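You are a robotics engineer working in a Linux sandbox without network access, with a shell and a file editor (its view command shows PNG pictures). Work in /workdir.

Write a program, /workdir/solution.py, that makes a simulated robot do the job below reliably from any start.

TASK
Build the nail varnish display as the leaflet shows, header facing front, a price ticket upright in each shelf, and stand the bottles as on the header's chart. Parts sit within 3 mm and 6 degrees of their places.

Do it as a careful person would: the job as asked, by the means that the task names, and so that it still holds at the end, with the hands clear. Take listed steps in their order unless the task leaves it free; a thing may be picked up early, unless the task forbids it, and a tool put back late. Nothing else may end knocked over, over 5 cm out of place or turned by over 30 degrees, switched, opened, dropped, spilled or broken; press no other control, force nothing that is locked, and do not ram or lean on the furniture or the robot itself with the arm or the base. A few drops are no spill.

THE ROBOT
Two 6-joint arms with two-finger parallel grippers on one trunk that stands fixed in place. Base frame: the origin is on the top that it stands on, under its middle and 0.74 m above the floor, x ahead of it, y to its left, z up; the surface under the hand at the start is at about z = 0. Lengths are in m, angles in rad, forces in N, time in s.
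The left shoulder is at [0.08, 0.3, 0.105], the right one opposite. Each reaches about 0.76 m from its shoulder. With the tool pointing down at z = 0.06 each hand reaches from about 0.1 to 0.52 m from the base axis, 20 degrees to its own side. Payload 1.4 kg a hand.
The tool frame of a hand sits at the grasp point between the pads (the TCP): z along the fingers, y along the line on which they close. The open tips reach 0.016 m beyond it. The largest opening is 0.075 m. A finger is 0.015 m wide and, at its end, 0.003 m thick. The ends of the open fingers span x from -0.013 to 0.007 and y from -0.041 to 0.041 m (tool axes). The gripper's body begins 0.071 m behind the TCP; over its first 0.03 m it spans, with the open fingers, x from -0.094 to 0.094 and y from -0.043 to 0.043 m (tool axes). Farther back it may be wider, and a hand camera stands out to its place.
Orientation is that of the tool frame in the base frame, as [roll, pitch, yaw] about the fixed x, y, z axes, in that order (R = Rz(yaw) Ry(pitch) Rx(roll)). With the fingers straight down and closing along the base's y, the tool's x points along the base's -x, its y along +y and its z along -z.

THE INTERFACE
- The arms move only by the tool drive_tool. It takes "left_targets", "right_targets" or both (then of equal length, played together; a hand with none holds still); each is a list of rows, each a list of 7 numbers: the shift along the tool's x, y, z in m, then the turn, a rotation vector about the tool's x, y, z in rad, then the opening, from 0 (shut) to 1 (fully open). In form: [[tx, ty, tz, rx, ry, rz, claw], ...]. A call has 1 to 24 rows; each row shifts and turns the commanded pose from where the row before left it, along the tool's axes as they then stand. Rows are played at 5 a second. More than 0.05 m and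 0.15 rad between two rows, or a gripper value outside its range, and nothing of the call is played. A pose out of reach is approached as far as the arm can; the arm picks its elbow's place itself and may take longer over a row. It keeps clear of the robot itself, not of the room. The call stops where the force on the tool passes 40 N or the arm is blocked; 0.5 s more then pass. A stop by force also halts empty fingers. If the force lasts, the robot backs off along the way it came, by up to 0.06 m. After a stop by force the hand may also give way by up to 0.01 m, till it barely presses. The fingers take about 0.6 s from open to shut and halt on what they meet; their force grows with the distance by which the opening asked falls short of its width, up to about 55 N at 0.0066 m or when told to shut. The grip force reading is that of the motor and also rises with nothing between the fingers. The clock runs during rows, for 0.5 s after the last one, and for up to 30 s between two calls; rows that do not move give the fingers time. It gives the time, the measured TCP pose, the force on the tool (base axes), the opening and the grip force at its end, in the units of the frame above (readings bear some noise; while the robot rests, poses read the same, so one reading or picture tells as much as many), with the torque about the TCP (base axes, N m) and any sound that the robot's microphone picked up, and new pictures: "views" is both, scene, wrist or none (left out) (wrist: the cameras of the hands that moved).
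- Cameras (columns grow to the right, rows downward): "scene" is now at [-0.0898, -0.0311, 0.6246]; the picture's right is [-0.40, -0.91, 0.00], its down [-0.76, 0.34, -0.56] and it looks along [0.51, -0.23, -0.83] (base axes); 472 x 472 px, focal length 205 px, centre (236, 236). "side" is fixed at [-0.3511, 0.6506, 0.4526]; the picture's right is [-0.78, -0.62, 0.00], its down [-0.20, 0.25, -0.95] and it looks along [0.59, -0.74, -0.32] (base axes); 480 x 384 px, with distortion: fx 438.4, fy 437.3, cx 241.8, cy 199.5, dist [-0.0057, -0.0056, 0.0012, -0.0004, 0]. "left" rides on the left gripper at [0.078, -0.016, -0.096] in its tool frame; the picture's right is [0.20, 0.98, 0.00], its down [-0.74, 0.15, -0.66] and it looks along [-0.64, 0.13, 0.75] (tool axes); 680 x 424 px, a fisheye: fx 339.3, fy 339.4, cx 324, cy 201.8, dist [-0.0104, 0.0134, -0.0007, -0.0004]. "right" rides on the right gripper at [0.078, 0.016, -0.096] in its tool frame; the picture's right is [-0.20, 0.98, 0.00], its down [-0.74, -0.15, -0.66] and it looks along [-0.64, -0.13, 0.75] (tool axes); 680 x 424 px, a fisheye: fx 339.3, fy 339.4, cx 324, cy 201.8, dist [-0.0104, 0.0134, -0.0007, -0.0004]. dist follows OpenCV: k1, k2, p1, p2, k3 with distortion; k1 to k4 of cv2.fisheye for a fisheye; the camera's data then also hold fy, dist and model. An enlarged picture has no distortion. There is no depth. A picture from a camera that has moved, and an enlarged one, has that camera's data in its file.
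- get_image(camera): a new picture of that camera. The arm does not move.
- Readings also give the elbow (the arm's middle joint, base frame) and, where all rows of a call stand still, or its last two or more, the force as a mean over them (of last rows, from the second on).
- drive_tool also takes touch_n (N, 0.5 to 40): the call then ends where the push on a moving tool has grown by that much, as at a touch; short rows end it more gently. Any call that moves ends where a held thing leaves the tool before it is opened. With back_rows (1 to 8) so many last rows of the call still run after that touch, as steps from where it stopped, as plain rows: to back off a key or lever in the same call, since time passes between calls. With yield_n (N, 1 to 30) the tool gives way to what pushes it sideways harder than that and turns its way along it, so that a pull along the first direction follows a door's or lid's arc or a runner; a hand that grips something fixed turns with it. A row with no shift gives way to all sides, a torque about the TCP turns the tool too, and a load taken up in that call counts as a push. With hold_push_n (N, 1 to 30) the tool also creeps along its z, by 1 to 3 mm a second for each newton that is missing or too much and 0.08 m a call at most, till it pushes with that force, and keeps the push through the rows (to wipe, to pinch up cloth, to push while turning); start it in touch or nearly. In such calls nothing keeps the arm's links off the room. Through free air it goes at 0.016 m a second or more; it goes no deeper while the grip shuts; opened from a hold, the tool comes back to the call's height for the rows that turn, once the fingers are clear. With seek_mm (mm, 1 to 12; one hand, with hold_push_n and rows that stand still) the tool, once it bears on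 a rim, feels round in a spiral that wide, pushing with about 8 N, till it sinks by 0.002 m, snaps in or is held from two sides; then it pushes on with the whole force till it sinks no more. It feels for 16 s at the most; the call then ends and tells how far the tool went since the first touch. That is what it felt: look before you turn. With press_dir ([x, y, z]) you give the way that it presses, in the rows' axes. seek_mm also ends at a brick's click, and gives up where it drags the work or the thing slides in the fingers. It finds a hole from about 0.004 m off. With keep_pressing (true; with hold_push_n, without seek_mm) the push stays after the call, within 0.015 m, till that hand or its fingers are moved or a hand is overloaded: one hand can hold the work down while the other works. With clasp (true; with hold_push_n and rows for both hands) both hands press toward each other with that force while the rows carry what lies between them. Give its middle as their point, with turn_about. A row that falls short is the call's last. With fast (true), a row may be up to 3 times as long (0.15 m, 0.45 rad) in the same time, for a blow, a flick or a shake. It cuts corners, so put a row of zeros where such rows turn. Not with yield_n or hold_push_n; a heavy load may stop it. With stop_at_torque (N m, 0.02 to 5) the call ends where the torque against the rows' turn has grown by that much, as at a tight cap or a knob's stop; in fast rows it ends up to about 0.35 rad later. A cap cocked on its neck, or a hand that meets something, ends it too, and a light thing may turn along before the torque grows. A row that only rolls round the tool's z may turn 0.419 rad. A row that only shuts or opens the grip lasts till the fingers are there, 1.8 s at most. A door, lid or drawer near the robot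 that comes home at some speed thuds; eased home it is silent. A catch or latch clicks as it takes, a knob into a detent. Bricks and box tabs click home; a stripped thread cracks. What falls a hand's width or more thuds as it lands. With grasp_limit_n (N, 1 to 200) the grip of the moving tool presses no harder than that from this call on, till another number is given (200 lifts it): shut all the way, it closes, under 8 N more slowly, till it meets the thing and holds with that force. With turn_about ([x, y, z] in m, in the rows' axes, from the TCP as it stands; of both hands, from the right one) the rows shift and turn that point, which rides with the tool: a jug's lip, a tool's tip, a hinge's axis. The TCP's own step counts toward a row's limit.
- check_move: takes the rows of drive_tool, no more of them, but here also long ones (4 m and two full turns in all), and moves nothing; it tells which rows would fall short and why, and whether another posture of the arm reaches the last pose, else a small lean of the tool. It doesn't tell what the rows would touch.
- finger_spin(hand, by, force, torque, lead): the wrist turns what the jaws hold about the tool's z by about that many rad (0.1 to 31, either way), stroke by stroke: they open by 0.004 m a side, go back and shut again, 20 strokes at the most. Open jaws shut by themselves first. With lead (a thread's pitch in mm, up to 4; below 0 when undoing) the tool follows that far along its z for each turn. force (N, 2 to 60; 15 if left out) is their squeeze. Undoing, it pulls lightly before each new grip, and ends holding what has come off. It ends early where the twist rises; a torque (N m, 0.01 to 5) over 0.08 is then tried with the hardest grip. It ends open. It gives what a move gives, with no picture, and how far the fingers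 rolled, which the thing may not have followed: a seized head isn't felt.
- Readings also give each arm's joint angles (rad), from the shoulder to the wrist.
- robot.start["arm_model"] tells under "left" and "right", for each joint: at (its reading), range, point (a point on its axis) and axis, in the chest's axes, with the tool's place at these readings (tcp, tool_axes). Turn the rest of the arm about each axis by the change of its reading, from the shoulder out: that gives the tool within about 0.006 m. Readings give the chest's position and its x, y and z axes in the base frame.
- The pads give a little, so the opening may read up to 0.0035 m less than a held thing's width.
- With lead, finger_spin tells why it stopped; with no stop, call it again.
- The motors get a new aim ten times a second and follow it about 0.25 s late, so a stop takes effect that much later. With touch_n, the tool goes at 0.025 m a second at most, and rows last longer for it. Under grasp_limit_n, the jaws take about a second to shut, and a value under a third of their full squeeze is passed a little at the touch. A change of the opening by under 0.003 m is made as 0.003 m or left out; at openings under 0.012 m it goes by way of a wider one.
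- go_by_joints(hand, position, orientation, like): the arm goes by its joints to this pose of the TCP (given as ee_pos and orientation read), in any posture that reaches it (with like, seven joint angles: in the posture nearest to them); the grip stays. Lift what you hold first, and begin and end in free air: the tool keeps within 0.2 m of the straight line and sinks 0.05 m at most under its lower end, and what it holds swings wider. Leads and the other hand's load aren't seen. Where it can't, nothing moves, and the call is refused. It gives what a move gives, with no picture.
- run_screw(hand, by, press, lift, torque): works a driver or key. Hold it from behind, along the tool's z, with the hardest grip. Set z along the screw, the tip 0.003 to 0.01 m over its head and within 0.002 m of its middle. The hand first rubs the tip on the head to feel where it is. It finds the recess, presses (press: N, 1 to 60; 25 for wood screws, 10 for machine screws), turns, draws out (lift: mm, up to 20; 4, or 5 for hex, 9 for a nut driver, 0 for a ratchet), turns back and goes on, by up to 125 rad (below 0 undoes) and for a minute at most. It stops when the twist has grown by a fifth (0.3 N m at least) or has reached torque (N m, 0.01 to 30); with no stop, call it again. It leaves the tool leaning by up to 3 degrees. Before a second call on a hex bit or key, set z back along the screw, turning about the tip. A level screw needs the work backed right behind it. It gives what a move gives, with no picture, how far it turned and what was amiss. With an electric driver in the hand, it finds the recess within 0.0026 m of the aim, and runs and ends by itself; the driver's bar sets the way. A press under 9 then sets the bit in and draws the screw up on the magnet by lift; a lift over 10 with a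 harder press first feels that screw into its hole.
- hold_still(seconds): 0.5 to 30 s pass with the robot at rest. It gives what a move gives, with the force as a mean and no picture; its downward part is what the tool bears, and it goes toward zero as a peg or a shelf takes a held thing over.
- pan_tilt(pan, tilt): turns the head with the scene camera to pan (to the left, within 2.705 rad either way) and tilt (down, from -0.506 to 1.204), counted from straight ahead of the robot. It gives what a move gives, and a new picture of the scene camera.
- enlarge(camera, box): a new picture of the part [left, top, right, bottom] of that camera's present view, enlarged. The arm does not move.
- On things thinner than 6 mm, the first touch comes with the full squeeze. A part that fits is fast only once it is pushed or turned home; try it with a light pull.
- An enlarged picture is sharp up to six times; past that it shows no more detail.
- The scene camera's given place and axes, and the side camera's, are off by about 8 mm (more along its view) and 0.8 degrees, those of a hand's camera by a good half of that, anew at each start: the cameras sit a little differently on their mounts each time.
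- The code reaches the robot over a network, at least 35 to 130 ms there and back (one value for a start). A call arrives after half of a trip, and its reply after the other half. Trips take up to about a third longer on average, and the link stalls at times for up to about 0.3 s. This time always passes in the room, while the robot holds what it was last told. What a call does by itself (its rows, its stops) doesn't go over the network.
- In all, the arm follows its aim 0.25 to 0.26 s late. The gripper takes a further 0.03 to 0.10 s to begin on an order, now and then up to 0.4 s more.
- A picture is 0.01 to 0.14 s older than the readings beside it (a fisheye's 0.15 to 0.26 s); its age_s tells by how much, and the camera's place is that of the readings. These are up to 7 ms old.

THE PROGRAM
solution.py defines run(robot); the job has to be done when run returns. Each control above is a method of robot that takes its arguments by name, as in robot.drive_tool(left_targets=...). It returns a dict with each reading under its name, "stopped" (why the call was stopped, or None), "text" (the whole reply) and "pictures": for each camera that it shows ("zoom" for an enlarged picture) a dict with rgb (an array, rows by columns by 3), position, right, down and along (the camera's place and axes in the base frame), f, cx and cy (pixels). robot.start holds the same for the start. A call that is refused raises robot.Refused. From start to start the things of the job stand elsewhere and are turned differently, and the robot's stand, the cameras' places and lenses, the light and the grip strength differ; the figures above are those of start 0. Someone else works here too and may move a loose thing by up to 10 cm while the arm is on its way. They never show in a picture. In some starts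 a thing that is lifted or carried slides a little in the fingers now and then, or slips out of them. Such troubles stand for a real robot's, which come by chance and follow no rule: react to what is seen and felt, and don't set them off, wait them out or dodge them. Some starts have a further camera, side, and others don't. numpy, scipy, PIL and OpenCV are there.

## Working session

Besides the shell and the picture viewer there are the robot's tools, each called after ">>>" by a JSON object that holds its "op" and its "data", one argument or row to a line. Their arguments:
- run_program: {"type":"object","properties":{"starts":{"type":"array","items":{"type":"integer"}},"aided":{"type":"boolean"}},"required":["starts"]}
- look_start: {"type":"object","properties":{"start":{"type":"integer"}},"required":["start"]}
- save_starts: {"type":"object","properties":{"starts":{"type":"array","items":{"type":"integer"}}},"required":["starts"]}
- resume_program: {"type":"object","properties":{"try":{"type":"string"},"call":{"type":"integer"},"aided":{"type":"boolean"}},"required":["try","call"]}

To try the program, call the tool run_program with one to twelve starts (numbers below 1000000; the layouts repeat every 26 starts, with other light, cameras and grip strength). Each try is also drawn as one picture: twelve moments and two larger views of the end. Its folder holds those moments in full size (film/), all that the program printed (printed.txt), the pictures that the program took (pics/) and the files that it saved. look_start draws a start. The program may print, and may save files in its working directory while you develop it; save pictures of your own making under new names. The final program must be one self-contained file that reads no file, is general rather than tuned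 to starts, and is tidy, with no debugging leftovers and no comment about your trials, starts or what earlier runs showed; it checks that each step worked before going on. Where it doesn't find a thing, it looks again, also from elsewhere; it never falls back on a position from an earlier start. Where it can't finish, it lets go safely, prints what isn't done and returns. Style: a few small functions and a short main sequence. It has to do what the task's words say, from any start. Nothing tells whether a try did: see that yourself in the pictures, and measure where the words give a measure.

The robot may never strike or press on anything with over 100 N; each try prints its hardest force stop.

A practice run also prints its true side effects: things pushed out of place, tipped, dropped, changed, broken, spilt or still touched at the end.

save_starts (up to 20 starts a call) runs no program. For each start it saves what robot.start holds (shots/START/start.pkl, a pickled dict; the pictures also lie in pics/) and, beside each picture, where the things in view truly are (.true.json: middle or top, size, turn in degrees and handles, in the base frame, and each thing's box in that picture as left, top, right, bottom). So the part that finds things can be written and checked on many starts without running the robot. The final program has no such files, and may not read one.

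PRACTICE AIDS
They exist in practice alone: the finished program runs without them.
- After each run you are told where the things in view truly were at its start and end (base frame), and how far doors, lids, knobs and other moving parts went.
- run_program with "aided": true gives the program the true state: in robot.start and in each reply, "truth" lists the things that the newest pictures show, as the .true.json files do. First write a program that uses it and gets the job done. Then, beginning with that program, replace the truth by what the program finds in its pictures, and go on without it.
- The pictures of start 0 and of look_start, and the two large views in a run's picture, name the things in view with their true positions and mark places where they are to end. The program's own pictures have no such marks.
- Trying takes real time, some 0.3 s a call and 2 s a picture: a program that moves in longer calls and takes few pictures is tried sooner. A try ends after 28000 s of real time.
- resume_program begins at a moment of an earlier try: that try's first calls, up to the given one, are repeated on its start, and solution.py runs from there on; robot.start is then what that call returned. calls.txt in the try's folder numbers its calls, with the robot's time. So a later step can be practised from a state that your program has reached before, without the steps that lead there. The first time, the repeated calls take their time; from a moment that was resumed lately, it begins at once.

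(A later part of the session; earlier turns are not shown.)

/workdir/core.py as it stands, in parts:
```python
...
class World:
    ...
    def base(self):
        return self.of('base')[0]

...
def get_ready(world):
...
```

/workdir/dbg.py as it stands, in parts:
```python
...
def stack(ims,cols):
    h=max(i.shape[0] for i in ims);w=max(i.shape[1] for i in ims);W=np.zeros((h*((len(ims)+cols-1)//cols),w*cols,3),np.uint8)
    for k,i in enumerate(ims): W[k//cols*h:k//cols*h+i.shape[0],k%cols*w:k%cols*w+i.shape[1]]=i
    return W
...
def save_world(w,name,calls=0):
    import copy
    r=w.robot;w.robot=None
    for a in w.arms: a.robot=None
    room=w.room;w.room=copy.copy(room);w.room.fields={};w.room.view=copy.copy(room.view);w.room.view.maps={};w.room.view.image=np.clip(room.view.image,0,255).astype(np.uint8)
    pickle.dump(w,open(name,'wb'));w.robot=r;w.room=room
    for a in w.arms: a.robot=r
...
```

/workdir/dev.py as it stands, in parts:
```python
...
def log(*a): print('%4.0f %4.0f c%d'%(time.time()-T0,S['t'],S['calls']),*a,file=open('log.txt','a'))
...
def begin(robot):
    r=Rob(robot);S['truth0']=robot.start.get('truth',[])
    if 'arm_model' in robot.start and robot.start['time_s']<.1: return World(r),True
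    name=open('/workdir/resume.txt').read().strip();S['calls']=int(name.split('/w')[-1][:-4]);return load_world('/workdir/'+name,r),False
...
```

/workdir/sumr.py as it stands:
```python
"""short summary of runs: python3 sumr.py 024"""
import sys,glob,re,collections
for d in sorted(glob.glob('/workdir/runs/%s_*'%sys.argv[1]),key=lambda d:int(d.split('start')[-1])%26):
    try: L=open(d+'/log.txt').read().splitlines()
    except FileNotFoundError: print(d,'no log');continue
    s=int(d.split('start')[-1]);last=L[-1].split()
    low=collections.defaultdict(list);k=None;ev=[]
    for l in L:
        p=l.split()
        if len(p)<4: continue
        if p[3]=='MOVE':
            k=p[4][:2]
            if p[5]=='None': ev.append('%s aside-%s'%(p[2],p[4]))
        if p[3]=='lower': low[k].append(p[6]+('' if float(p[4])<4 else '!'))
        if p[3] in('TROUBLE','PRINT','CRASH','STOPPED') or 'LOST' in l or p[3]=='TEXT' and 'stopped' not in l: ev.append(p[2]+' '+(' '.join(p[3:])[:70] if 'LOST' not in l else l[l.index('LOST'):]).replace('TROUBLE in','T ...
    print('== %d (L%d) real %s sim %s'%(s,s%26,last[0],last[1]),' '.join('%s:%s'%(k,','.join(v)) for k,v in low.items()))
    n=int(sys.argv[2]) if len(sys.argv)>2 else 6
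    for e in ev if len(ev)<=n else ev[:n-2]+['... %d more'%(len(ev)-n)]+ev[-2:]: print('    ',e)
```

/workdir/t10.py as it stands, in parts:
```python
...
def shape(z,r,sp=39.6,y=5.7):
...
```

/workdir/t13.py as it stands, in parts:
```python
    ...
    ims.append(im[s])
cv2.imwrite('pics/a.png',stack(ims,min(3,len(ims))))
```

```bash
cd /workdir && for s in 104 117; do grep -A14 -m1 "MOVE base" runs/024_start$s/log.txt | cut -c1-150; echo; done; grep -B2 -A3 -m2 "header is not" runs/024_start123/log.txt | cut -c1-160
```

```text
 300  229 c77 MOVE base None right 2.1 (411 -200 0 y-101) -> (439 -179 0 y-132) pad(70 0 20) w14 tilt 15
 315  272 c82 look 027 right ba:0.75/0.49 
 331  298 c90   settle 3 9.7 -7.9 4.2 2.4 2.4 -0.7 bias [ 0.1 -2.9 -2.5 -0.5  3.2  0.5]
 332  298 c91 look 028 right ba*:0.64/0.38 
 332  298 c91   gap 14.6 hold 3.2 5.0 -8.9 1.7 -5.8 -0.6
 338  305 c94 look 029 right ba*:0.70/0.38 
 346  317 c97   settle 3 8.1 -7.4 -2.3 1.3 1.6 -0.4 bias [-0.4 -2.7 -2.6 -6.   3.5  2.4]
 347  317 c98 look 030 right ba*:0.48/0.55 
 349  320 c99 STOPPED stopped in row 9 (right hand): the held thing left the tool; the commanded pose is now the measured one
 349  320 c99 TEXT stopped in row 9 (right hand): the held thing left the tool; the commanded pose is now the measured one
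 349  320 c99 TROUBLE in lower right arm: stopped in row 9 (right hand): the held thing left the tool; the commanded pose is now the measured one
 351  320 c100 look 031 right ba*:0.06/0.44 
 351  320 c100 TROUBLE in sight the base has left the fingers
 364  325 c112 survey missing []
 365  325 c112 err ba(30,25) si(21,2) si(22,1) sh(12,0) sh(18,-3) sh(13,4) he(14,3) ti(23,-0) ti(23,1) ti(23,-5) bo(21,-3) bo(22,-3) bo(24,-2) bo(19,-

 345  290 c107 MOVE base None right 1.6 (342 -93 0 y-90) -> (313 -73 0 y-94) pad(70 0 20) w14 tilt 15
 360  327 c110 look 040 right ba:0.69/0.63 
 375  352 c118   settle 3 9.1 -8.0 3.0 2.6 2.4 -0.8 bias [ 0.5 -3.5 -1.9 -0.9  2.1  0.1]
 377  352 c119 look 041 right ba*:0.60/0.41 
 377  352 c119   gap 14.6 hold 1.9 2.4 -9.8 1.0 -5.6 -0.8
 380  354 c121 look 042 right ba*:0.53/0.46 
 387  365 c124 STOPPED stopped in row 7 (right hand): the held thing left the tool; the commanded pose is now the measured one
 387  365 c124 TEXT stopped in row 7 (right hand): the held thing left the tool; the commanded pose is now the measured one
 387  365 c124 TROUBLE in settle right arm: stopped in row 7 (right hand): the held thing left the tool; the commanded pose is now the measured one
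 389  365 c125 look 043 right ba*:0.09/0.40 
 389  365 c125 TROUBLE in sight the base has left the fingers
 401  370 c138 survey missing []
 403  370 c138 err ba(-41,17) si(-9,4) si(-9,4) sh(-8,5) sh(-8,6) sh(-9,3) he(-8,4) ti(-12,3) ti(-11,3) ti(-9,1) bo(-10,5) bo(-9,5) bo(-10,4) bo(-8,6)
 403  370 c138 scene error -9.3 9.6 -2.3 0.8 0.6 0.3
 403  370 c138 CHECKPOINT

 341  440 c182 MOVE header 0 left 2.1 (547 216 5 y-67) -> (377 33 90 y-89) pad(-68 0 75) w3 tilt 45
 349  454 c187 look 048 left ba:0.52/0.27 he:0.32/0.96 
 349  454 c187 TROUBLE in pick the header is not where it was
 360  459 c200 survey missing []
 366  471 c202 look 050 left  
 367  471 c202 err ba(10,-8) si(-107,70) si(-100,126) sh(10,-242) sh(-57,-338) sh(-223,-35) he(10,-11) ti(6,-10) ti(7,-12) ti(8,-13) bo(6,-7) bo(5,-8) bo(5,-8) 
--
 367  471 c202 MOVE header 0 left 1.7 (546 217 5 y-67) -> (377 33 90 y-89) pad(-68 0 75) w3 tilt 45
 373  482 c206 look 051 left ba:0.52/0.21 he:0.33/0.96 
 373  482 c206 TROUBLE in pick the header is not where it was
 384  490 c220 survey missing []
 390  501 c222 look 053 left  
 391  501 c222 err ba(10,-8) si(-107,70) si(-100,126) sh(10,-242) sh(-57,-338) sh(-223,-35) he(10,-11) ti(6,-10) ti(6,-12) ti(8,-12) bo(6,-7) bo(5,-8) bo(5,-7) 
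```

```bash
cd /workdir && cat > solution.py <<'E'
import sys
sys.path.insert(0,"/workdir")
from dev import *
def run(robot):
    core.choose_site=lambda w: w.base.pose
    w,_=begin(robot)
    try: core.get_ready(w)
    except Exception:
        import traceback;log('CRASH',traceback.format_exc()[-700:])
    save_world(w,'ready.pkl')
E
```

```text
(no output)
```

>>> {"op": "run_program", "data": {
  "starts": [131,132,135,136,138,139,140,141,142,144],
  "aided": true
}}

```text
start 131: the program did not end by itself; ended at 143 s after 88 calls; force stops 0; side effects: none; picture: runs/026_start131/film.png
truly, at the start (base frame, m): black display base middle [0.247, -0.011, 0.013], turned 2.0 degrees; purple stepped side middle [0.414, -0.15, 0.062], turned -91.0 degrees; purple stepped side middle [0.413, -0.206, 0.062], turned -91.0 degrees; white shelf bar middle [0.426, -0.009, 0.008], turned 66.0 degrees; white shelf bar middle [0.329, 0.237, 0.008], turned -84.0 degrees; white shelf bar middle [0.413, 0.242, 0.008], turned -91.0 degrees; pink header card middle [0.524, 0.226, 0.074], turned -91.0 degrees; yellow price ticket middle [0.356, -0.356, 0.023], turned -97.0 degrees; yellow price ticket middle [0.406, -0.362, 0.023], turned -97.0 degrees; yellow price ticket middle [0.455, -0.369, 0.023], turned -97.0 degrees; red nail varnish middle [0.301, -0.264, 0.033], turned 61.0 degrees; pink nail varnish middle [0.155, -0.179, 0.033], turned -95.0 degrees; orange nail varnish middle [0.207, -0.377, 0.033], turned -156.0 degrees; yellow nail varnish middle [0.281, -0.151, 0.033], turned -82.0 degrees; green nail varnish middle [0.198, -0.151, 0.033], turned -101.0 degrees; teal nail varnish middle [0.186, -0.307, 0.033], turned -103.0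 degrees
truly, at the end (base frame, m): black display base middle [0.247, -0.011, 0.013], turned 2.0 degrees; purple stepped side middle [0.414, -0.15, 0.062], turned -91.0 degrees; purple stepped side middle [0.413, -0.206, 0.062], turned -91.0 degrees; white shelf bar middle [0.426, -0.009, 0.008], turned 66.0 degrees; white shelf bar middle [0.329, 0.237, 0.008], turned -84.0 degrees; white shelf bar middle [0.413, 0.242, 0.008], turned -91.0 degrees; pink header card middle [0.524, 0.226, 0.074], turned -91.0 degrees; yellow price ticket middle [0.356, -0.356, 0.023], turned -97.0 degrees; yellow price ticket middle [0.406, -0.362, 0.023], turned -97.0 degrees; yellow price ticket middle [0.455, -0.369, 0.023], turned -97.0 degrees; red nail varnish middle [0.301, -0.264, 0.033], turned 61.0 degrees; pink nail varnish middle [0.155, -0.179, 0.033], turned -95.0 degrees; orange nail varnish middle [0.207, -0.377, 0.033], turned -156.0 degrees; yellow nail varnish middle [0.281, -0.151, 0.033], turned -82.0 degrees; green nail varnish middle [0.198, -0.151, 0.033], turned -101.0 degrees; teal nail varnish middle [0.186, -0.307, 0.033], turned -103.0 degrees

start 132: the program ran to its end; ended at 375 s after 185 calls; force stops 0; side effects: none; picture: runs/026_start132/film.png
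truly, at the start (base frame, m): black display base middle [0.31, -0.213, 0.013], turned 0.0 degrees; purple stepped side middle [0.436, -0.379, 0.062], turned -92.0 degrees; purple stepped side middle [0.435, -0.435, 0.062], turned -92.0 degrees; white shelf bar middle [0.115, -0.061, 0.008], turned 80.0 degrees; white shelf bar middle [0.264, -0.033, 0.008], turned 27.0 degrees; white shelf bar middle [0.524, -0.159, 0.008], turned -32.0 degrees; pink header card middle [0.41, 0.036, 0.074], turned -95.0 degrees; yellow price ticket middle [0.397, -0.504, 0.023], turned -106.0 degrees; yellow price ticket middle [0.446, -0.518, 0.023], turned -106.0 degrees; yellow price ticket middle [0.494, -0.531, 0.023], turned -106.0 degrees; red nail varnish middle [0.344, -0.502, 0.033], turned -112.0 degrees; pink nail varnish middle [0.142, -0.354, 0.033], turned -69.0 degrees; orange nail varnish middle [0.148, -0.587, 0.033], turned -118.0 degrees; yellow nail varnish middle [0.31, -0.347, 0.033], turned 96.0 degrees; green nail varnish middle [0.149, -0.257, 0.033], turned -57.0 degrees; teal nail varnish middle [0.297, -0.547, 0.033], turned -114.0 degrees
truly, at the end (base frame, m): black display base middle [0.31, -0.213, 0.013], turned 0.0 degrees; purple stepped side middle [0.436, -0.379, 0.062], turned -92.0 degrees; purple stepped side middle [0.435, -0.435, 0.062], turned -92.0 degrees; white shelf bar middle [0.115, -0.061, 0.008], turned 80.0 degrees; white shelf bar middle [0.264, -0.033, 0.008], turned 27.0 degrees; white shelf bar middle [0.524, -0.159, 0.008], turned -32.0 degrees; pink header card middle [0.41, 0.036, 0.074], turned -95.0 degrees; yellow price ticket middle [0.397, -0.504, 0.023], turned -106.0 degrees; yellow price ticket middle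 [0.446, -0.518, 0.023], turned -106.0 degrees; yellow price ticket middle [0.494, -0.531, 0.023], turned -106.0 degrees; red nail varnish middle [0.344, -0.502, 0.033], turned -112.0 degrees; pink nail varnish middle [0.142, -0.354, 0.033], turned -69.0 degrees; orange nail varnish middle [0.148, -0.587, 0.033], turned -118.0 degrees; yellow nail varnish middle [0.31, -0.347, 0.033], turned 96.0 degrees; green nail varnish middle [0.149, -0.257, 0.033], turned -57.0 degrees; teal nail varnish middle [0.297, -0.547, 0.033], turned -114.0 degrees

start 135: the program ran to its end; ended at 144 s after 86 calls; force stops 0; side effects: none; picture: runs/026_start135/film.png
truly, at the start (base frame, m): black display base middle [0.252, -0.122, 0.013], turned 11.0 degrees; purple stepped side middle [0.416, -0.271, 0.062], turned -98.0 degrees; purple stepped side middle [0.409, -0.327, 0.062], turned -98.0 degrees; white shelf bar middle [0.203, 0.163, 0.008], turned 110.0 degrees; white shelf bar middle [0.487, -0.079, 0.008], turned 144.0 degrees; white shelf bar middle [0.353, 0.158, 0.008], turned -73.0 degrees; pink header card middle [0.521, 0.131, 0.074], turned -75.0 degrees; yellow price ticket middle [0.351, -0.457, 0.023], turned -83.0 degrees; yellow price ticket middle [0.401, -0.451, 0.023], turned -83.0 degrees; yellow price ticket middle [0.45, -0.445, 0.023], turned -83.0 degrees; red nail varnish middle [0.187, -0.359, 0.033], turned -38.0 degrees; pink nail varnish middle [0.149, -0.305, 0.033], turned -90.0 degrees; orange nail varnish middle [0.216, -0.474, 0.033], turned 66.0 degrees; yellow nail varnish middle [0.292, -0.257, 0.033], turned -94.0 degrees; green nail varnish middle [0.222, -0.267, 0.033], turned 91.0 degrees; teal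 nail varnish middle [0.389, -0.388, 0.033], turned -102.0 degrees
truly, at the end (base frame, m): black display base middle [0.252, -0.122, 0.013], turned 11.0 degrees; purple stepped side middle [0.416, -0.271, 0.062], turned -98.0 degrees; purple stepped side middle [0.409, -0.327, 0.062], turned -98.0 degrees; white shelf bar middle [0.203, 0.163, 0.008], turned 110.0 degrees; white shelf bar middle [0.487, -0.079, 0.008], turned 144.0 degrees; white shelf bar middle [0.353, 0.158, 0.008], turned -73.0 degrees; pink header card middle [0.521, 0.131, 0.074], turned -75.0 degrees; yellow price ticket middle [0.351, -0.457, 0.023], turned -83.0 degrees; yellow price ticket middle [0.401, -0.451, 0.023], turned -83.0 degrees; yellow price ticket middle [0.45, -0.445, 0.023], turned -83.0 degrees; red nail varnish middle [0.187, -0.359, 0.033], turned -38.0 degrees; pink nail varnish middle [0.149, -0.305, 0.033], turned -90.0 degrees; orange nail varnish middle [0.216, -0.474, 0.033], turned 66.0 degrees; yellow nail varnish middle [0.292, -0.257, 0.033], turned -94.0 degrees; green nail varnish middle [0.222, -0.267, 0.033], turned 91.0 degrees; teal nail varnish middle [0.389, -0.388, 0.033], turned -102.0 degrees

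start 136: the program ran to its end; ended at 135 s after 85 calls; force stops 0; side effects: none; picture: runs/026_start136/film.png
truly, at the start (base frame, m): black display base middle [0.353, -0.012, 0.013], turned 82.0 degrees; purple stepped side middle [0.425, -0.193, 0.062], turned -94.0 degrees; purple stepped side middle [0.421, -0.249, 0.062], turned -94.0 degrees; white shelf bar middle [0.164, 0.066, 0.008], turned 115.0 degrees; white shelf bar middle [0.34, 0.235, 0.008], turned -108.0 degrees; white shelf bar middle [0.629, 0.099, 0.008], turned 104.0 degrees; pink header card middle [0.476, 0.197, 0.074], turned -111.0 degrees; yellow price ticket middle [0.37, -0.336, 0.023], turned -108.0 degrees; yellow price ticket middle [0.417, -0.352, 0.023], turned -108.0 degrees; yellow price ticket middle [0.465, -0.368, 0.023], turned -108.0 degrees; red nail varnish middle [0.292, -0.266, 0.033], turned 167.0 degrees; pink nail varnish middle [0.181, -0.274, 0.033], turned -73.0 degrees; orange nail varnish middle [0.23, -0.368, 0.033], turned -64.0 degrees; yellow nail varnish middle [0.201, -0.106, 0.033], turned -107.0 degrees; green nail varnish middle [0.129, -0.065, 0.033], turned -113.0 degrees; teal nail varnish middle [0.302, -0.331, 0.033], turned -102.0 degrees
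truly, at the end (base frame, m): black display base middle [0.353, -0.012, 0.013], turned 82.0 degrees; purple stepped side middle [0.425, -0.193, 0.062], turned -94.0 degrees; purple stepped side middle [0.421, -0.249, 0.062], turned -94.0 degrees; white shelf bar middle [0.164, 0.066, 0.008], turned 115.0 degrees; white shelf bar middle [0.34, 0.235, 0.008], turned -108.0 degrees; white shelf bar middle [0.629, 0.099, 0.008], turned 104.0 degrees; pink header card middle [0.476, 0.197, 0.074], turned -111.0 degrees; yellow price ticket middle [0.37, -0.336, 0.023], turned -108.0 degrees; yellow price ticket middle [0.417, -0.352, 0.023], turned -108.0 degrees; yellow price ticket middle [0.465, -0.368, 0.023], turned -108.0 degrees; red nail varnish middle [0.292, -0.266, 0.033], turned 167.0 degrees; pink nail varnish middle [0.181, -0.274, 0.033], turned -73.0 degrees; orange nail varnish middle [0.23, -0.368, 0.033], turned -64.0 degrees; yellow nail varnish middle [0.201, -0.106, 0.033], turned -107.0 degrees; green nail varnish middle [0.129, -0.065, 0.033], turned -113.0 degrees; teal nail varnish middle [0.302, -0.331, 0.033], turned -102.0 degrees

start 138: the program ran to its end; ended at 582 s after 233 calls; force stops 1, the hardest at 40 N; side effects: none; picture: runs/026_start138/film.png
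truly, at the start (base frame, m): black display base middle [0.33, -0.307, 0.013], turned -83.0 degrees; purple stepped side middle [0.439, -0.472, 0.062], turned -97.0 degrees; purple stepped side middle [0.432, -0.528, 0.062], turned -97.0 degrees; white shelf bar middle [0.126, -0.109, 0.008], turned 35.0 degrees; white shelf bar middle [0.299, -0.049, 0.008], turned -102.0 degrees; white shelf bar middle [0.392, -0.043, 0.008], turned -98.0 degrees; pink header card middle [0.544, -0.166, 0.074], turned -78.0 degrees; yellow price ticket middle [0.382, -0.636, 0.023], turned -87.0 degrees; yellow price ticket middle [0.432, -0.633, 0.023], turned -87.0 degrees; yellow price ticket middle [0.482, -0.63, 0.023], turned -87.0 degrees; red nail varnish middle [0.296, -0.559, 0.033], turned -88.0 degrees; pink nail varnish middle [0.173, -0.564, 0.033], turned -106.0 degrees; orange nail varnish middle [0.278, -0.731, 0.033], turned -75.0 degrees; yellow nail varnish middle [0.311, -0.448, 0.033], turned -110.0 degrees; green nail varnish middle [0.186, -0.382, 0.033], turned -76.0 degrees; teal nail varnish middle [0.334, -0.61, 0.033], turned -82.0 degrees
truly, at the end (base frame, m): black display base middle [0.33, -0.307, 0.013], turned -83.0 degrees; purple stepped side middle [0.439, -0.472, 0.062], turned -97.0 degrees; purple stepped side middle [0.432, -0.528, 0.062], turned -97.0 degrees; white shelf bar middle [0.126, -0.109, 0.008], turned 35.0 degrees; white shelf bar middle [0.299, -0.049, 0.008], turned -102.0 degrees; white shelf bar middle [0.392, -0.043, 0.008], turned -98.0 degrees; pink header card middle [0.544, -0.166, 0.074], turned -78.0 degrees; yellow price ticket middle [0.382, -0.636, 0.023], turned -87.0 degrees; yellow price ticket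 middle [0.432, -0.633, 0.023], turned -87.0 degrees; yellow price ticket middle [0.482, -0.63, 0.023], turned -87.0 degrees; red nail varnish middle [0.296, -0.559, 0.033], turned -88.0 degrees; pink nail varnish middle [0.173, -0.564, 0.033], turned -106.0 degrees; yellow nail varnish middle [0.311, -0.448, 0.033], turned -110.0 degrees; green nail varnish middle [0.186, -0.382, 0.033], turned -76.0 degrees; teal nail varnish middle [0.334, -0.61, 0.033], turned -82.0 degrees; blue nail varnish middle [0.155, -0.507, 0.033], turned -114.0 degrees

start 139: the program ran to its end; ended at 439 s after 230 calls; force stops 1, the hardest at 47 N; side effects: none; picture: runs/026_start139/film.png
truly, at the start (base frame, m): black display base middle [0.338, -0.215, 0.013], turned -91.0 degrees; purple stepped side middle [0.417, -0.374, 0.062], turned -77.0 degrees; purple stepped side middle [0.429, -0.429, 0.062], turned -77.0 degrees; white shelf bar middle [0.144, -0.075, 0.008], turned 20.0 degrees; white shelf bar middle [0.204, 0.072, 0.008], turned 180.0 degrees; white shelf bar middle [0.365, 0.03, 0.008], turned -84.0 degrees; pink header card middle [0.482, -0.04, 0.074], turned -109.0 degrees; yellow price ticket middle [0.377, -0.555, 0.023], turned -102.0 degrees; yellow price ticket middle [0.426, -0.565, 0.023], turned -102.0 degrees; yellow price ticket middle [0.475, -0.576, 0.023], turned -102.0 degrees; red nail varnish middle [0.312, -0.47, 0.033], turned -93.0 degrees; pink nail varnish middle [0.188, -0.493, 0.033], turned -60.0 degrees; orange nail varnish middle [0.277, -0.619, 0.033], turned -119.0 degrees; yellow nail varnish middle [0.293, -0.349, 0.033], turned -106.0 degrees; green nail varnish middle [0.184, -0.275, 0.033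], turned -48.0 degrees; teal nail varnish middle [0.314, -0.572, 0.033], turned -80.0 degrees
truly, at the end (base frame, m): black display base middle [0.338, -0.215, 0.013], turned -91.0 degrees; purple stepped side middle [0.417, -0.374, 0.062], turned -77.0 degrees; purple stepped side middle [0.429, -0.429, 0.062], turned -77.0 degrees; white shelf bar middle [0.144, -0.075, 0.008], turned 20.0 degrees; white shelf bar middle [0.204, 0.072, 0.008], turned 180.0 degrees; white shelf bar middle [0.365, 0.03, 0.008], turned -84.0 degrees; pink header card middle [0.472, -0.057, 0.074], turned -109.0 degrees; yellow price ticket middle [0.377, -0.555, 0.023], turned -102.0 degrees; yellow price ticket middle [0.426, -0.565, 0.023], turned -102.0 degrees; yellow price ticket middle [0.475, -0.576, 0.023], turned -102.0 degrees; red nail varnish middle [0.312, -0.47, 0.033], turned -93.0 degrees; pink nail varnish middle [0.188, -0.493, 0.033], turned -60.0 degrees; orange nail varnish middle [0.277, -0.619, 0.033], turned -119.0 degrees; yellow nail varnish middle [0.293, -0.349, 0.033], turned -106.0 degrees; green nail varnish middle [0.184, -0.275, 0.033], turned -48.0 degrees; teal nail varnish middle [0.314, -0.572, 0.033], turned -80.0 degrees

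start 140: the program ran to its end; ended at 169 s after 103 calls; force stops 0; side effects: none; picture: runs/026_start140/film.png
truly, at the start (base frame, m): black display base middle [0.379, 0.096, 0.013], turned -99.0 degrees; purple stepped side middle [0.409, -0.086, 0.062], turned -87.0 degrees; purple stepped side middle [0.411, -0.142, 0.062], turned -87.0 degrees; white shelf bar middle [0.211, 0.105, 0.008], turned -102.0 degrees; white shelf bar middle [0.288, 0.311, 0.008], turned -81.0 degrees; white shelf bar middle [0.409, 0.358, 0.008], turned -89.0 degrees; pink header card middle [0.536, 0.292, 0.074], turned -90.0 degrees; yellow price ticket middle [0.405, -0.21, 0.023], turned -123.0 degrees; yellow price ticket middle [0.446, -0.237, 0.023], turned -123.0 degrees; yellow price ticket middle [0.488, -0.265, 0.023], turned -123.0 degrees; red nail varnish middle [0.196, -0.037, 0.033], turned -97.0 degrees; pink nail varnish middle [0.191, -0.123, 0.033], turned -92.0 degrees; orange nail varnish middle [0.323, -0.341, 0.033], turned -126.0 degrees; yellow nail varnish middle [0.298, -0.068, 0.033], turned -85.0 degrees; green nail varnish middle [0.242, -0.02, 0.033], turned -92.0 degrees; teal nail varnish middle [0.307, -0.197, 0.033], turned 64.0 degrees
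truly, at the end (base frame, m): black display base middle [0.379, 0.096, 0.013], turned -99.0 degrees; purple stepped side middle [0.409, -0.086, 0.062], turned -87.0 degrees; purple stepped side middle [0.411, -0.142, 0.062], turned -87.0 degrees; white shelf bar middle [0.211, 0.105, 0.008], turned -102.0 degrees; white shelf bar middle [0.288, 0.311, 0.008], turned -81.0 degrees; white shelf bar middle [0.409, 0.358, 0.008], turned -89.0 degrees; pink header card middle [0.536, 0.292, 0.074], turned -90.0 degrees; yellow price ticket middle [0.405, -0.21, 0.023], turned -123.0 degrees; yellow price ticket middle [0.446, -0.237, 0.023], turned -123.0 degrees; yellow price ticket middle [0.488, -0.265, 0.023], turned -123.0 degrees; red nail varnish middle [0.196, -0.037, 0.033], turned -97.0 degrees; pink nail varnish middle [0.191, -0.123, 0.033], turned -92.0 degrees; orange nail varnish middle [0.323, -0.341, 0.033], turned -126.0 degrees; yellow nail varnish middle [0.298, -0.068, 0.033], turned -85.0 degrees; green nail varnish middle [0.242, -0.02, 0.033], turned -92.0 degrees; teal nail varnish middle [0.307, -0.197, 0.033], turned 64.0 degrees

start 141: the program ran to its end; ended at 182 s after 97 calls; force stops 0; side effects: none; picture: runs/026_start141/film.png
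truly, at the start (base frame, m): black display base middle [0.403, -0.223, 0.013], turned -88.0 degrees; purple stepped side middle [0.427, -0.372, 0.062], turned -90.0 degrees; purple stepped side middle [0.427, -0.428, 0.062], turned -90.0 degrees; white shelf bar middle [0.175, -0.132, 0.008], turned -111.0 degrees; white shelf bar middle [0.132, 0.056, 0.008], turned 131.0 degrees; white shelf bar middle [0.376, 0.024, 0.008], turned 55.0 degrees; pink header card middle [0.566, 0.015, 0.074], turned -60.0 degrees; yellow price ticket middle [0.402, -0.562, 0.023], turned -76.0 degrees; yellow price ticket middle [0.45, -0.55, 0.023], turned -76.0 degrees; yellow price ticket middle [0.499, -0.538, 0.023], turned -76.0 degrees; red nail varnish middle [0.282, -0.471, 0.033], turned -86.0 degrees; pink nail varnish middle [0.136, -0.358, 0.033], turned -74.0 degrees; orange nail varnish middle [0.164, -0.57, 0.033], turned -24.0 degrees; yellow nail varnish middle [0.226, -0.277, 0.033], turned -62.0 degrees; green nail varnish middle [0.267, -0.339, 0.033], turned -127.0 degrees; teal nail varnish middle [0.318, -0.522, 0.033], turned 62.0 degrees
truly, at the end (base frame, m): black display base middle [0.403, -0.223, 0.013], turned -88.0 degrees; purple stepped side middle [0.427, -0.372, 0.062], turned -90.0 degrees; purple stepped side middle [0.427, -0.428, 0.062], turned -90.0 degrees; white shelf bar middle [0.175, -0.132, 0.008], turned -111.0 degrees; white shelf bar middle [0.132, 0.056, 0.008], turned 131.0 degrees; white shelf bar middle [0.376, 0.024, 0.008], turned 55.0 degrees; pink header card middle [0.566, 0.015, 0.074], turned -60.0 degrees; yellow price ticket middle [0.402, -0.562, 0.023], turned -76.0 degrees; yellow price ticket middle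 [0.45, -0.55, 0.023], turned -76.0 degrees; yellow price ticket middle [0.499, -0.538, 0.023], turned -76.0 degrees; red nail varnish middle [0.282, -0.471, 0.033], turned -86.0 degrees; pink nail varnish middle [0.136, -0.358, 0.033], turned -74.0 degrees; orange nail varnish middle [0.164, -0.57, 0.033], turned -24.0 degrees; yellow nail varnish middle [0.226, -0.277, 0.033], turned -62.0 degrees; green nail varnish middle [0.267, -0.339, 0.033], turned -127.0 degrees; teal nail varnish middle [0.318, -0.522, 0.033], turned 62.0 degrees

start 142: the program ran to its end; ended at 163 s after 95 calls; force stops 0; side effects: none; picture: runs/026_start142/film.png
truly, at the start (base frame, m): black display base middle [0.385, 0.1, 0.013], turned -13.0 degrees; purple stepped side middle [0.418, -0.086, 0.062], turned -79.0 degrees; purple stepped side middle [0.429, -0.141, 0.062], turned -79.0 degrees; white shelf bar middle [0.156, 0.09, 0.008], turned -111.0 degrees; white shelf bar middle [0.199, 0.383, 0.008], turned 159.0 degrees; white shelf bar middle [0.402, 0.354, 0.008], turned -88.0 degrees; pink header card middle [0.582, 0.251, 0.074], turned -52.0 degrees; yellow price ticket middle [0.39, -0.277, 0.023], turned -62.0 degrees; yellow price ticket middle [0.434, -0.254, 0.023], turned -62.0 degrees; yellow price ticket middle [0.478, -0.231, 0.023], turned -62.0 degrees; red nail varnish middle [0.302, -0.156, 0.033], turned -100.0 degrees; pink nail varnish middle [0.14, -0.059, 0.033], turned -122.0 degrees; orange nail varnish middle [0.156, -0.217, 0.033], turned -63.0 degrees; yellow nail varnish middle [0.321, -0.037, 0.033], turned -78.0 degrees; green nail varnish middle [0.244, -0.04, 0.033], turned -82.0 degrees; teal nail varnish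 middle [0.317, -0.243, 0.033], turned -112.0 degrees
truly, at the end (base frame, m): black display base middle [0.385, 0.1, 0.013], turned -13.0 degrees; purple stepped side middle [0.418, -0.086, 0.062], turned -79.0 degrees; purple stepped side middle [0.429, -0.141, 0.062], turned -79.0 degrees; white shelf bar middle [0.156, 0.09, 0.008], turned -111.0 degrees; white shelf bar middle [0.199, 0.383, 0.008], turned 159.0 degrees; white shelf bar middle [0.402, 0.354, 0.008], turned -88.0 degrees; pink header card middle [0.582, 0.251, 0.074], turned -52.0 degrees; yellow price ticket middle [0.39, -0.277, 0.023], turned -62.0 degrees; yellow price ticket middle [0.434, -0.254, 0.023], turned -62.0 degrees; yellow price ticket middle [0.478, -0.231, 0.023], turned -62.0 degrees; red nail varnish middle [0.302, -0.156, 0.033], turned -100.0 degrees; pink nail varnish middle [0.14, -0.059, 0.033], turned -122.0 degrees; orange nail varnish middle [0.156, -0.217, 0.033], turned -63.0 degrees; yellow nail varnish middle [0.321, -0.037, 0.033], turned -78.0 degrees; green nail varnish middle [0.244, -0.04, 0.033], turned -82.0 degrees; teal nail varnish middle [0.317, -0.243, 0.033], turned -112.0 degrees

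start 144: the program ran to its end; ended at 610 s after 281 calls; force stops 0; side effects: none; picture: runs/026_start144/film.png
truly, at the start (base frame, m): black display base middle [0.375, -0.329, 0.013], turned -178.0 degrees; purple stepped side middle [0.418, -0.464, 0.062], turned -87.0 degrees; purple stepped side middle [0.421, -0.52, 0.062], turned -87.0 degrees; white shelf bar middle [0.193, -0.16, 0.008], turned -153.0 degrees; white shelf bar middle [0.339, -0.093, 0.008], turned -92.0 degrees; white shelf bar middle [0.408, 0.024, 0.008], turned 86.0 degrees; pink header card middle [0.545, -0.165, 0.074], turned -56.0 degrees; yellow price ticket middle [0.398, -0.61, 0.023], turned -116.0 degrees; yellow price ticket middle [0.443, -0.632, 0.023], turned -116.0 degrees; yellow price ticket middle [0.488, -0.654, 0.023], turned -116.0 degrees; red nail varnish middle [0.304, -0.57, 0.033], turned -170.0 degrees; pink nail varnish middle [0.113, -0.498, 0.033], turned -96.0 degrees; orange nail varnish middle [0.125, -0.668, 0.033], turned 103.0 degrees; yellow nail varnish middle [0.184, -0.364, 0.033], turned -96.0 degrees; green nail varnish middle [0.258, -0.449, 0.033], turned -95.0 degrees; teal nail varnish middle [0.262, -0.557, 0.033], turned -85.0 degrees
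truly, at the end (base frame, m): black display base middle [0.375, -0.329, 0.013], turned -178.0 degrees; purple stepped side middle [0.418, -0.464, 0.062], turned -87.0 degrees; purple stepped side middle [0.421, -0.52, 0.062], turned -87.0 degrees; white shelf bar middle [0.193, -0.16, 0.008], turned -153.0 degrees; white shelf bar middle [0.339, -0.093, 0.008], turned -92.0 degrees; white shelf bar middle [0.408, 0.024, 0.008], turned 86.0 degrees; pink header card middle [0.545, -0.165, 0.074], turned -56.0 degrees; yellow price ticket middle [0.398, -0.61, 0.023], turned -116.0 degrees; yellow price ticket middle [0.443, -0.632, 0.023], turned -116.0 degrees; yellow price ticket middle [0.488, -0.654, 0.023], turned -116.0 degrees; red nail varnish middle [0.304, -0.57, 0.033], turned -170.0 degrees; pink nail varnish middle [0.113, -0.498, 0.033], turned -96.0 degrees; orange nail varnish middle [0.125, -0.668, 0.033], turned 103.0 degrees; yellow nail varnish middle [0.184, -0.364, 0.033], turned -96.0 degrees; green nail varnish middle [0.258, -0.449, 0.033], turned -95.0 degrees; teal nail varnish middle [0.262, -0.557, 0.033], turned -85.0 degrees
```

```bash
cd /workdir && python3 sumr.py 026 7; cat runs/026_start131/printed.txt | tail -5; tail -3 runs/026_start131/log.txt | cut -c1-200
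```

```text
== 131 (L1) real 201 sim 143 
 182  132 c80 look 018 right  
 190  135 c83 look 019 right ba:0.72/0.48 bo:0.44/0.91 
 201  143 c88 look 020 right ba:0.67/0.87 Traceback (most recent call last):
  File "/workdir/sumr.py", line 16, in <module>
    print('== %d (L%d) real %s sim %s'%(s,s%26,last[0],last[1]),' '.join('%s:%s'%(k,','.join(v)) for k,v in low.items()))
                                               ~~~~^^^
IndexError: list index out of range
```

```bash
cd /workdir && sed -i "s/last=L\[-1\].split()/last=[l for l in L if re.match(r' *\\\\d+ +\\\\d+ c',l)][-1].split()/" sumr.py; python3 sumr.py 026 7; ls runs/026_start131; cat runs/026_start131/printed.txt | tail; tail -3 runs/026_start131/calls.txt;  tail -12 runs/026_start132/log.txt | cut -c1-150
```

```text
== 131 (L1) real 201 sim 143 
== 132 (L2) real 480 sim 375 
     c73 LOST side
     c91 LOST side
     c100 LOST side
     c183 LOST bottle
     c185 STOPPED stopped in row 5 (right hand): arm was blocked; comman
     ... 2 more
     c185 T take_stock right arm: stopped in row 5 (right hand): ar
     c185 CRASH [np.interp(picks, np.arange(len(path)), joint) for joint in path
== 135 (L5) real 191 sim 144 
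== 136 (L6) real 198 sim 135 
== 138 (L8) real 720 sim 582 
     c75 LOST ticket ticket
     c119 LOST side
     c132 LOST side
     c233 STOPPED stopped in row 6 (right hand): force on tool passed it
     c233 TEXT stops so far: 1, hardest at 40 N
     c233 T take_stock right arm: stopped in row 6 (right hand): fo
     c233 CRASH ]).T,
== 139 (L9) real 483 sim 439 
     c88 LOST header
     c230 STOPPED stopped in row 7 (right hand): force on tool passed it
     c230 TEXT stops so far: 1, hardest at 47 N
     c230 T take_stock right arm: stopped in row 7 (right hand): fo
     c230 CRASH ]).T,
== 140 (L10) real 238 sim 168 
     c74 LOST side
     c95 LOST side
== 141 (L11) real 271 sim 182 
     c66 LOST ticket
     c72 LOST bottle
== 142 (L12) real 224 sim 162 
     c67 LOST ticket
     c78 LOST ticket
== 144 (L14) real 705 sim 610 
     c215 LOST shelf
     c281 T take_stock not found: shelf
     c281 CRASH Traceback (most recent call last):
calls.txt
film
film.png
log.txt
looks
pics
printed.txt
solution.py
86 141.8 s check_move
87 142.6 s drive_tool
88 142.6 s enlarge
 480  375 c185 TROUBLE in take_stock right arm: stopped in row 5 (right hand): the arm was blocked; the commanded pose is now the measured one
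 480  375 c185 CRASH [np.interp(picks, np.arange(len(path)), joint) for joint in path.T]).T,
    ~~~~~~~~~^^^^^^^^^^^^^^^^^^^^^^^^^^^^^^^^^^^^^^^^^^^^^^^^^^^^^^^^^^^^^^^^^^^^^^^^^^^^^^^^^
              1. * (room[picks.astype(int)] < 18 * MM))
              ^^^^^^^^^^^^^^^^^^^^^^^^^^^^^^^^^^^^^^^^^
  File "/workdir/core.py", line 661, in glide
    self.play(np.where(self.guard_room(shaken)[:, None] > 0, shaken, path))
    ~~~~~~~~~^^^^^^^^^^^^^^^^^^^^^^^^^^^^^^^^^^^^^^^^^^^^^^^^^^^^^^^^^^^^^^
  File "/workdir/core.py", line 653, in play
    raise Trouble(f'{self.name} arm: {reply["stopped"]}')
core.Trouble: right arm: stopped in row 5 (right hand): the arm was blocked; the commanded pose is now the measured one
```

```bash
cd /workdir && free -m; cat /sys/fs/cgroup/memory.max /sys/fs/cgroup/memory.peak /sys/fs/cgroup/memory.events 2>/dev/null; df -h /workdir | tail -1; du -sh runs; grep -c . runs/026_start131/log.txt; for s in 132 138 139 144; do echo == $s; grep "look\|survey" runs/026_start$s/log.txt | cut -c15-100 | sed -n '1p;18,34p'; done
```

```text
               total        used        free      shared  buff/cache   available
Mem:            3984         341        3450          13         419        3643
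Swap:              0           0           0
/dev/vda        252G  5.2G   77G   7% /
3.4G	runs
20
== 132
survey missing ['bottle']
look 018 left ba:0.83/0.74 ti:0.43/0.56 
look 019 left ba:0.70/0.22 
look 020 right si:0.04/0.69 ti:0.44/0.37 LOST side
look 021 right  
look 022 right ba:0.64/0.26 
 look 023 right si:0.01/0.61 LOST side
 look 024 right ba:0.63/0.17 
 look 025 right  
 look 026 right bo:0.09/0.50 
 look 027 right ba:0.48/0.06 
 look 028 right  
 look 029 right ba:0.72/0.42 bo:0.44/0.76 ti:0.21/0.98 
 look 030 right si:0.13/0.67 
 look 031 right ba:0.50/0.22 
 look 032 right  
 look 033 right  
 look 034 right ba:0.69/0.21 
== 138
survey missing []
look 018 right ba:0.63/0.37 
look 019 left  
look 020 left ba:0.74/0.37 
look 021 right si:0.02/0.62 ti:0.28/0.75 
look 022 right ba:0.61/0.25 
 look 023 right ba:0.54/0.19 
 look 024 right ba:0.64/0.19 
 look 025 right  
 look 026 right ba:0.42/0.06 
 look 027 right ba:0.53/0.09 
 look 028 right si:0.04/0.84 LOST side
 look 029 right  
 look 030 right  
 look 031 right ba:0.62/0.18 si:0.04/0.85 LOST side
 look 032 right ba:0.55/0.06 
 look 033 right ba:0.64/0.20 
 look 034 right ba:0.63/0.44 
== 139
survey missing []
look 018 left ba:0.73/0.56 
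look 019 right ba:0.79/0.16 
look 020 right ba:0.66/0.18 he:0.23/0.72 LOST header
look 021 left  
look 022 left ba:0.68/0.06 si:0.45/0.59 bo:0.23/0.32 
look 023 left ba:0.68/0.51 
 look 024 left ba:0.72/0.08 
 look 025 right ba:0.71/0.16 
 look 026 right ba:0.53/0.11 
 look 027 right ba:0.74/0.14 
 look 028 right ba:0.74/0.28 
 look 029 right ba:0.78/0.35 
 look 030 right ba:0.73/0.24 
 look 031 right si:0.37/0.43 
 look 032 left  
 look 033 left ba:0.70/0.21 
 look 034 right  
== 144
survey missing ['bottle']
look 018 right  
look 019 left  
look 020 left ba:0.72/0.88 
 look 021 right bo:0.35/0.32 
 look 022 right  
 look 023 right ba:0.35/0.10 
 look 024 left  
 look 025 right  
 look 026 left  
 look 027 left  
 look 028 left  
 look 029 left  
 look 030 right ba:0.63/0.25 
 look 031 left  
 look 032 left  
 look 033 right  
 look 034 right ba:0.76/0.24 
```

```bash
cd /workdir && cat > m2.py <<'E'
"""m2.py run start name name ... -> pics/a.png"""
import sys,glob,cv2,numpy as np
from dbg import stack
ims=[]
for a in sys.argv[2:]:
    s,n=a.split(':');f=glob.glob('runs/%s_start%s*/looks/%s*.jpg'%(sys.argv[1],s,n))[0];im=cv2.imread(f)
    if im.shape[1]>1000: im=im[150:850,150:1500];im=cv2.resize(im,None,fx=1000/1350,fy=1000/1350,interpolation=cv2.INTER_AREA)[:500];parts=[im[:,:500].copy(),im[:,500:].copy()]
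    else: parts=[cv2.resize(im,(500,500),interpolation=cv2.INTER_AREA)]
    cv2.putText(parts[0],a,(5,20),0,.6,(0,255,255),2);ims+=parts
cv2.imwrite('pics/a.png',stack(ims,2 if len(ims)<5 else 3 if len(ims) in(5,6) and not any('s' in a for a in sys.argv[2:]) else 4))
E
ls runs/026_start132/looks | head -3; python3 m2.py 026 132:001s 132:020 132:023 138:001s 138:021 138:028
```

```text
001s.jpg
002.jpg
002.pkl
```

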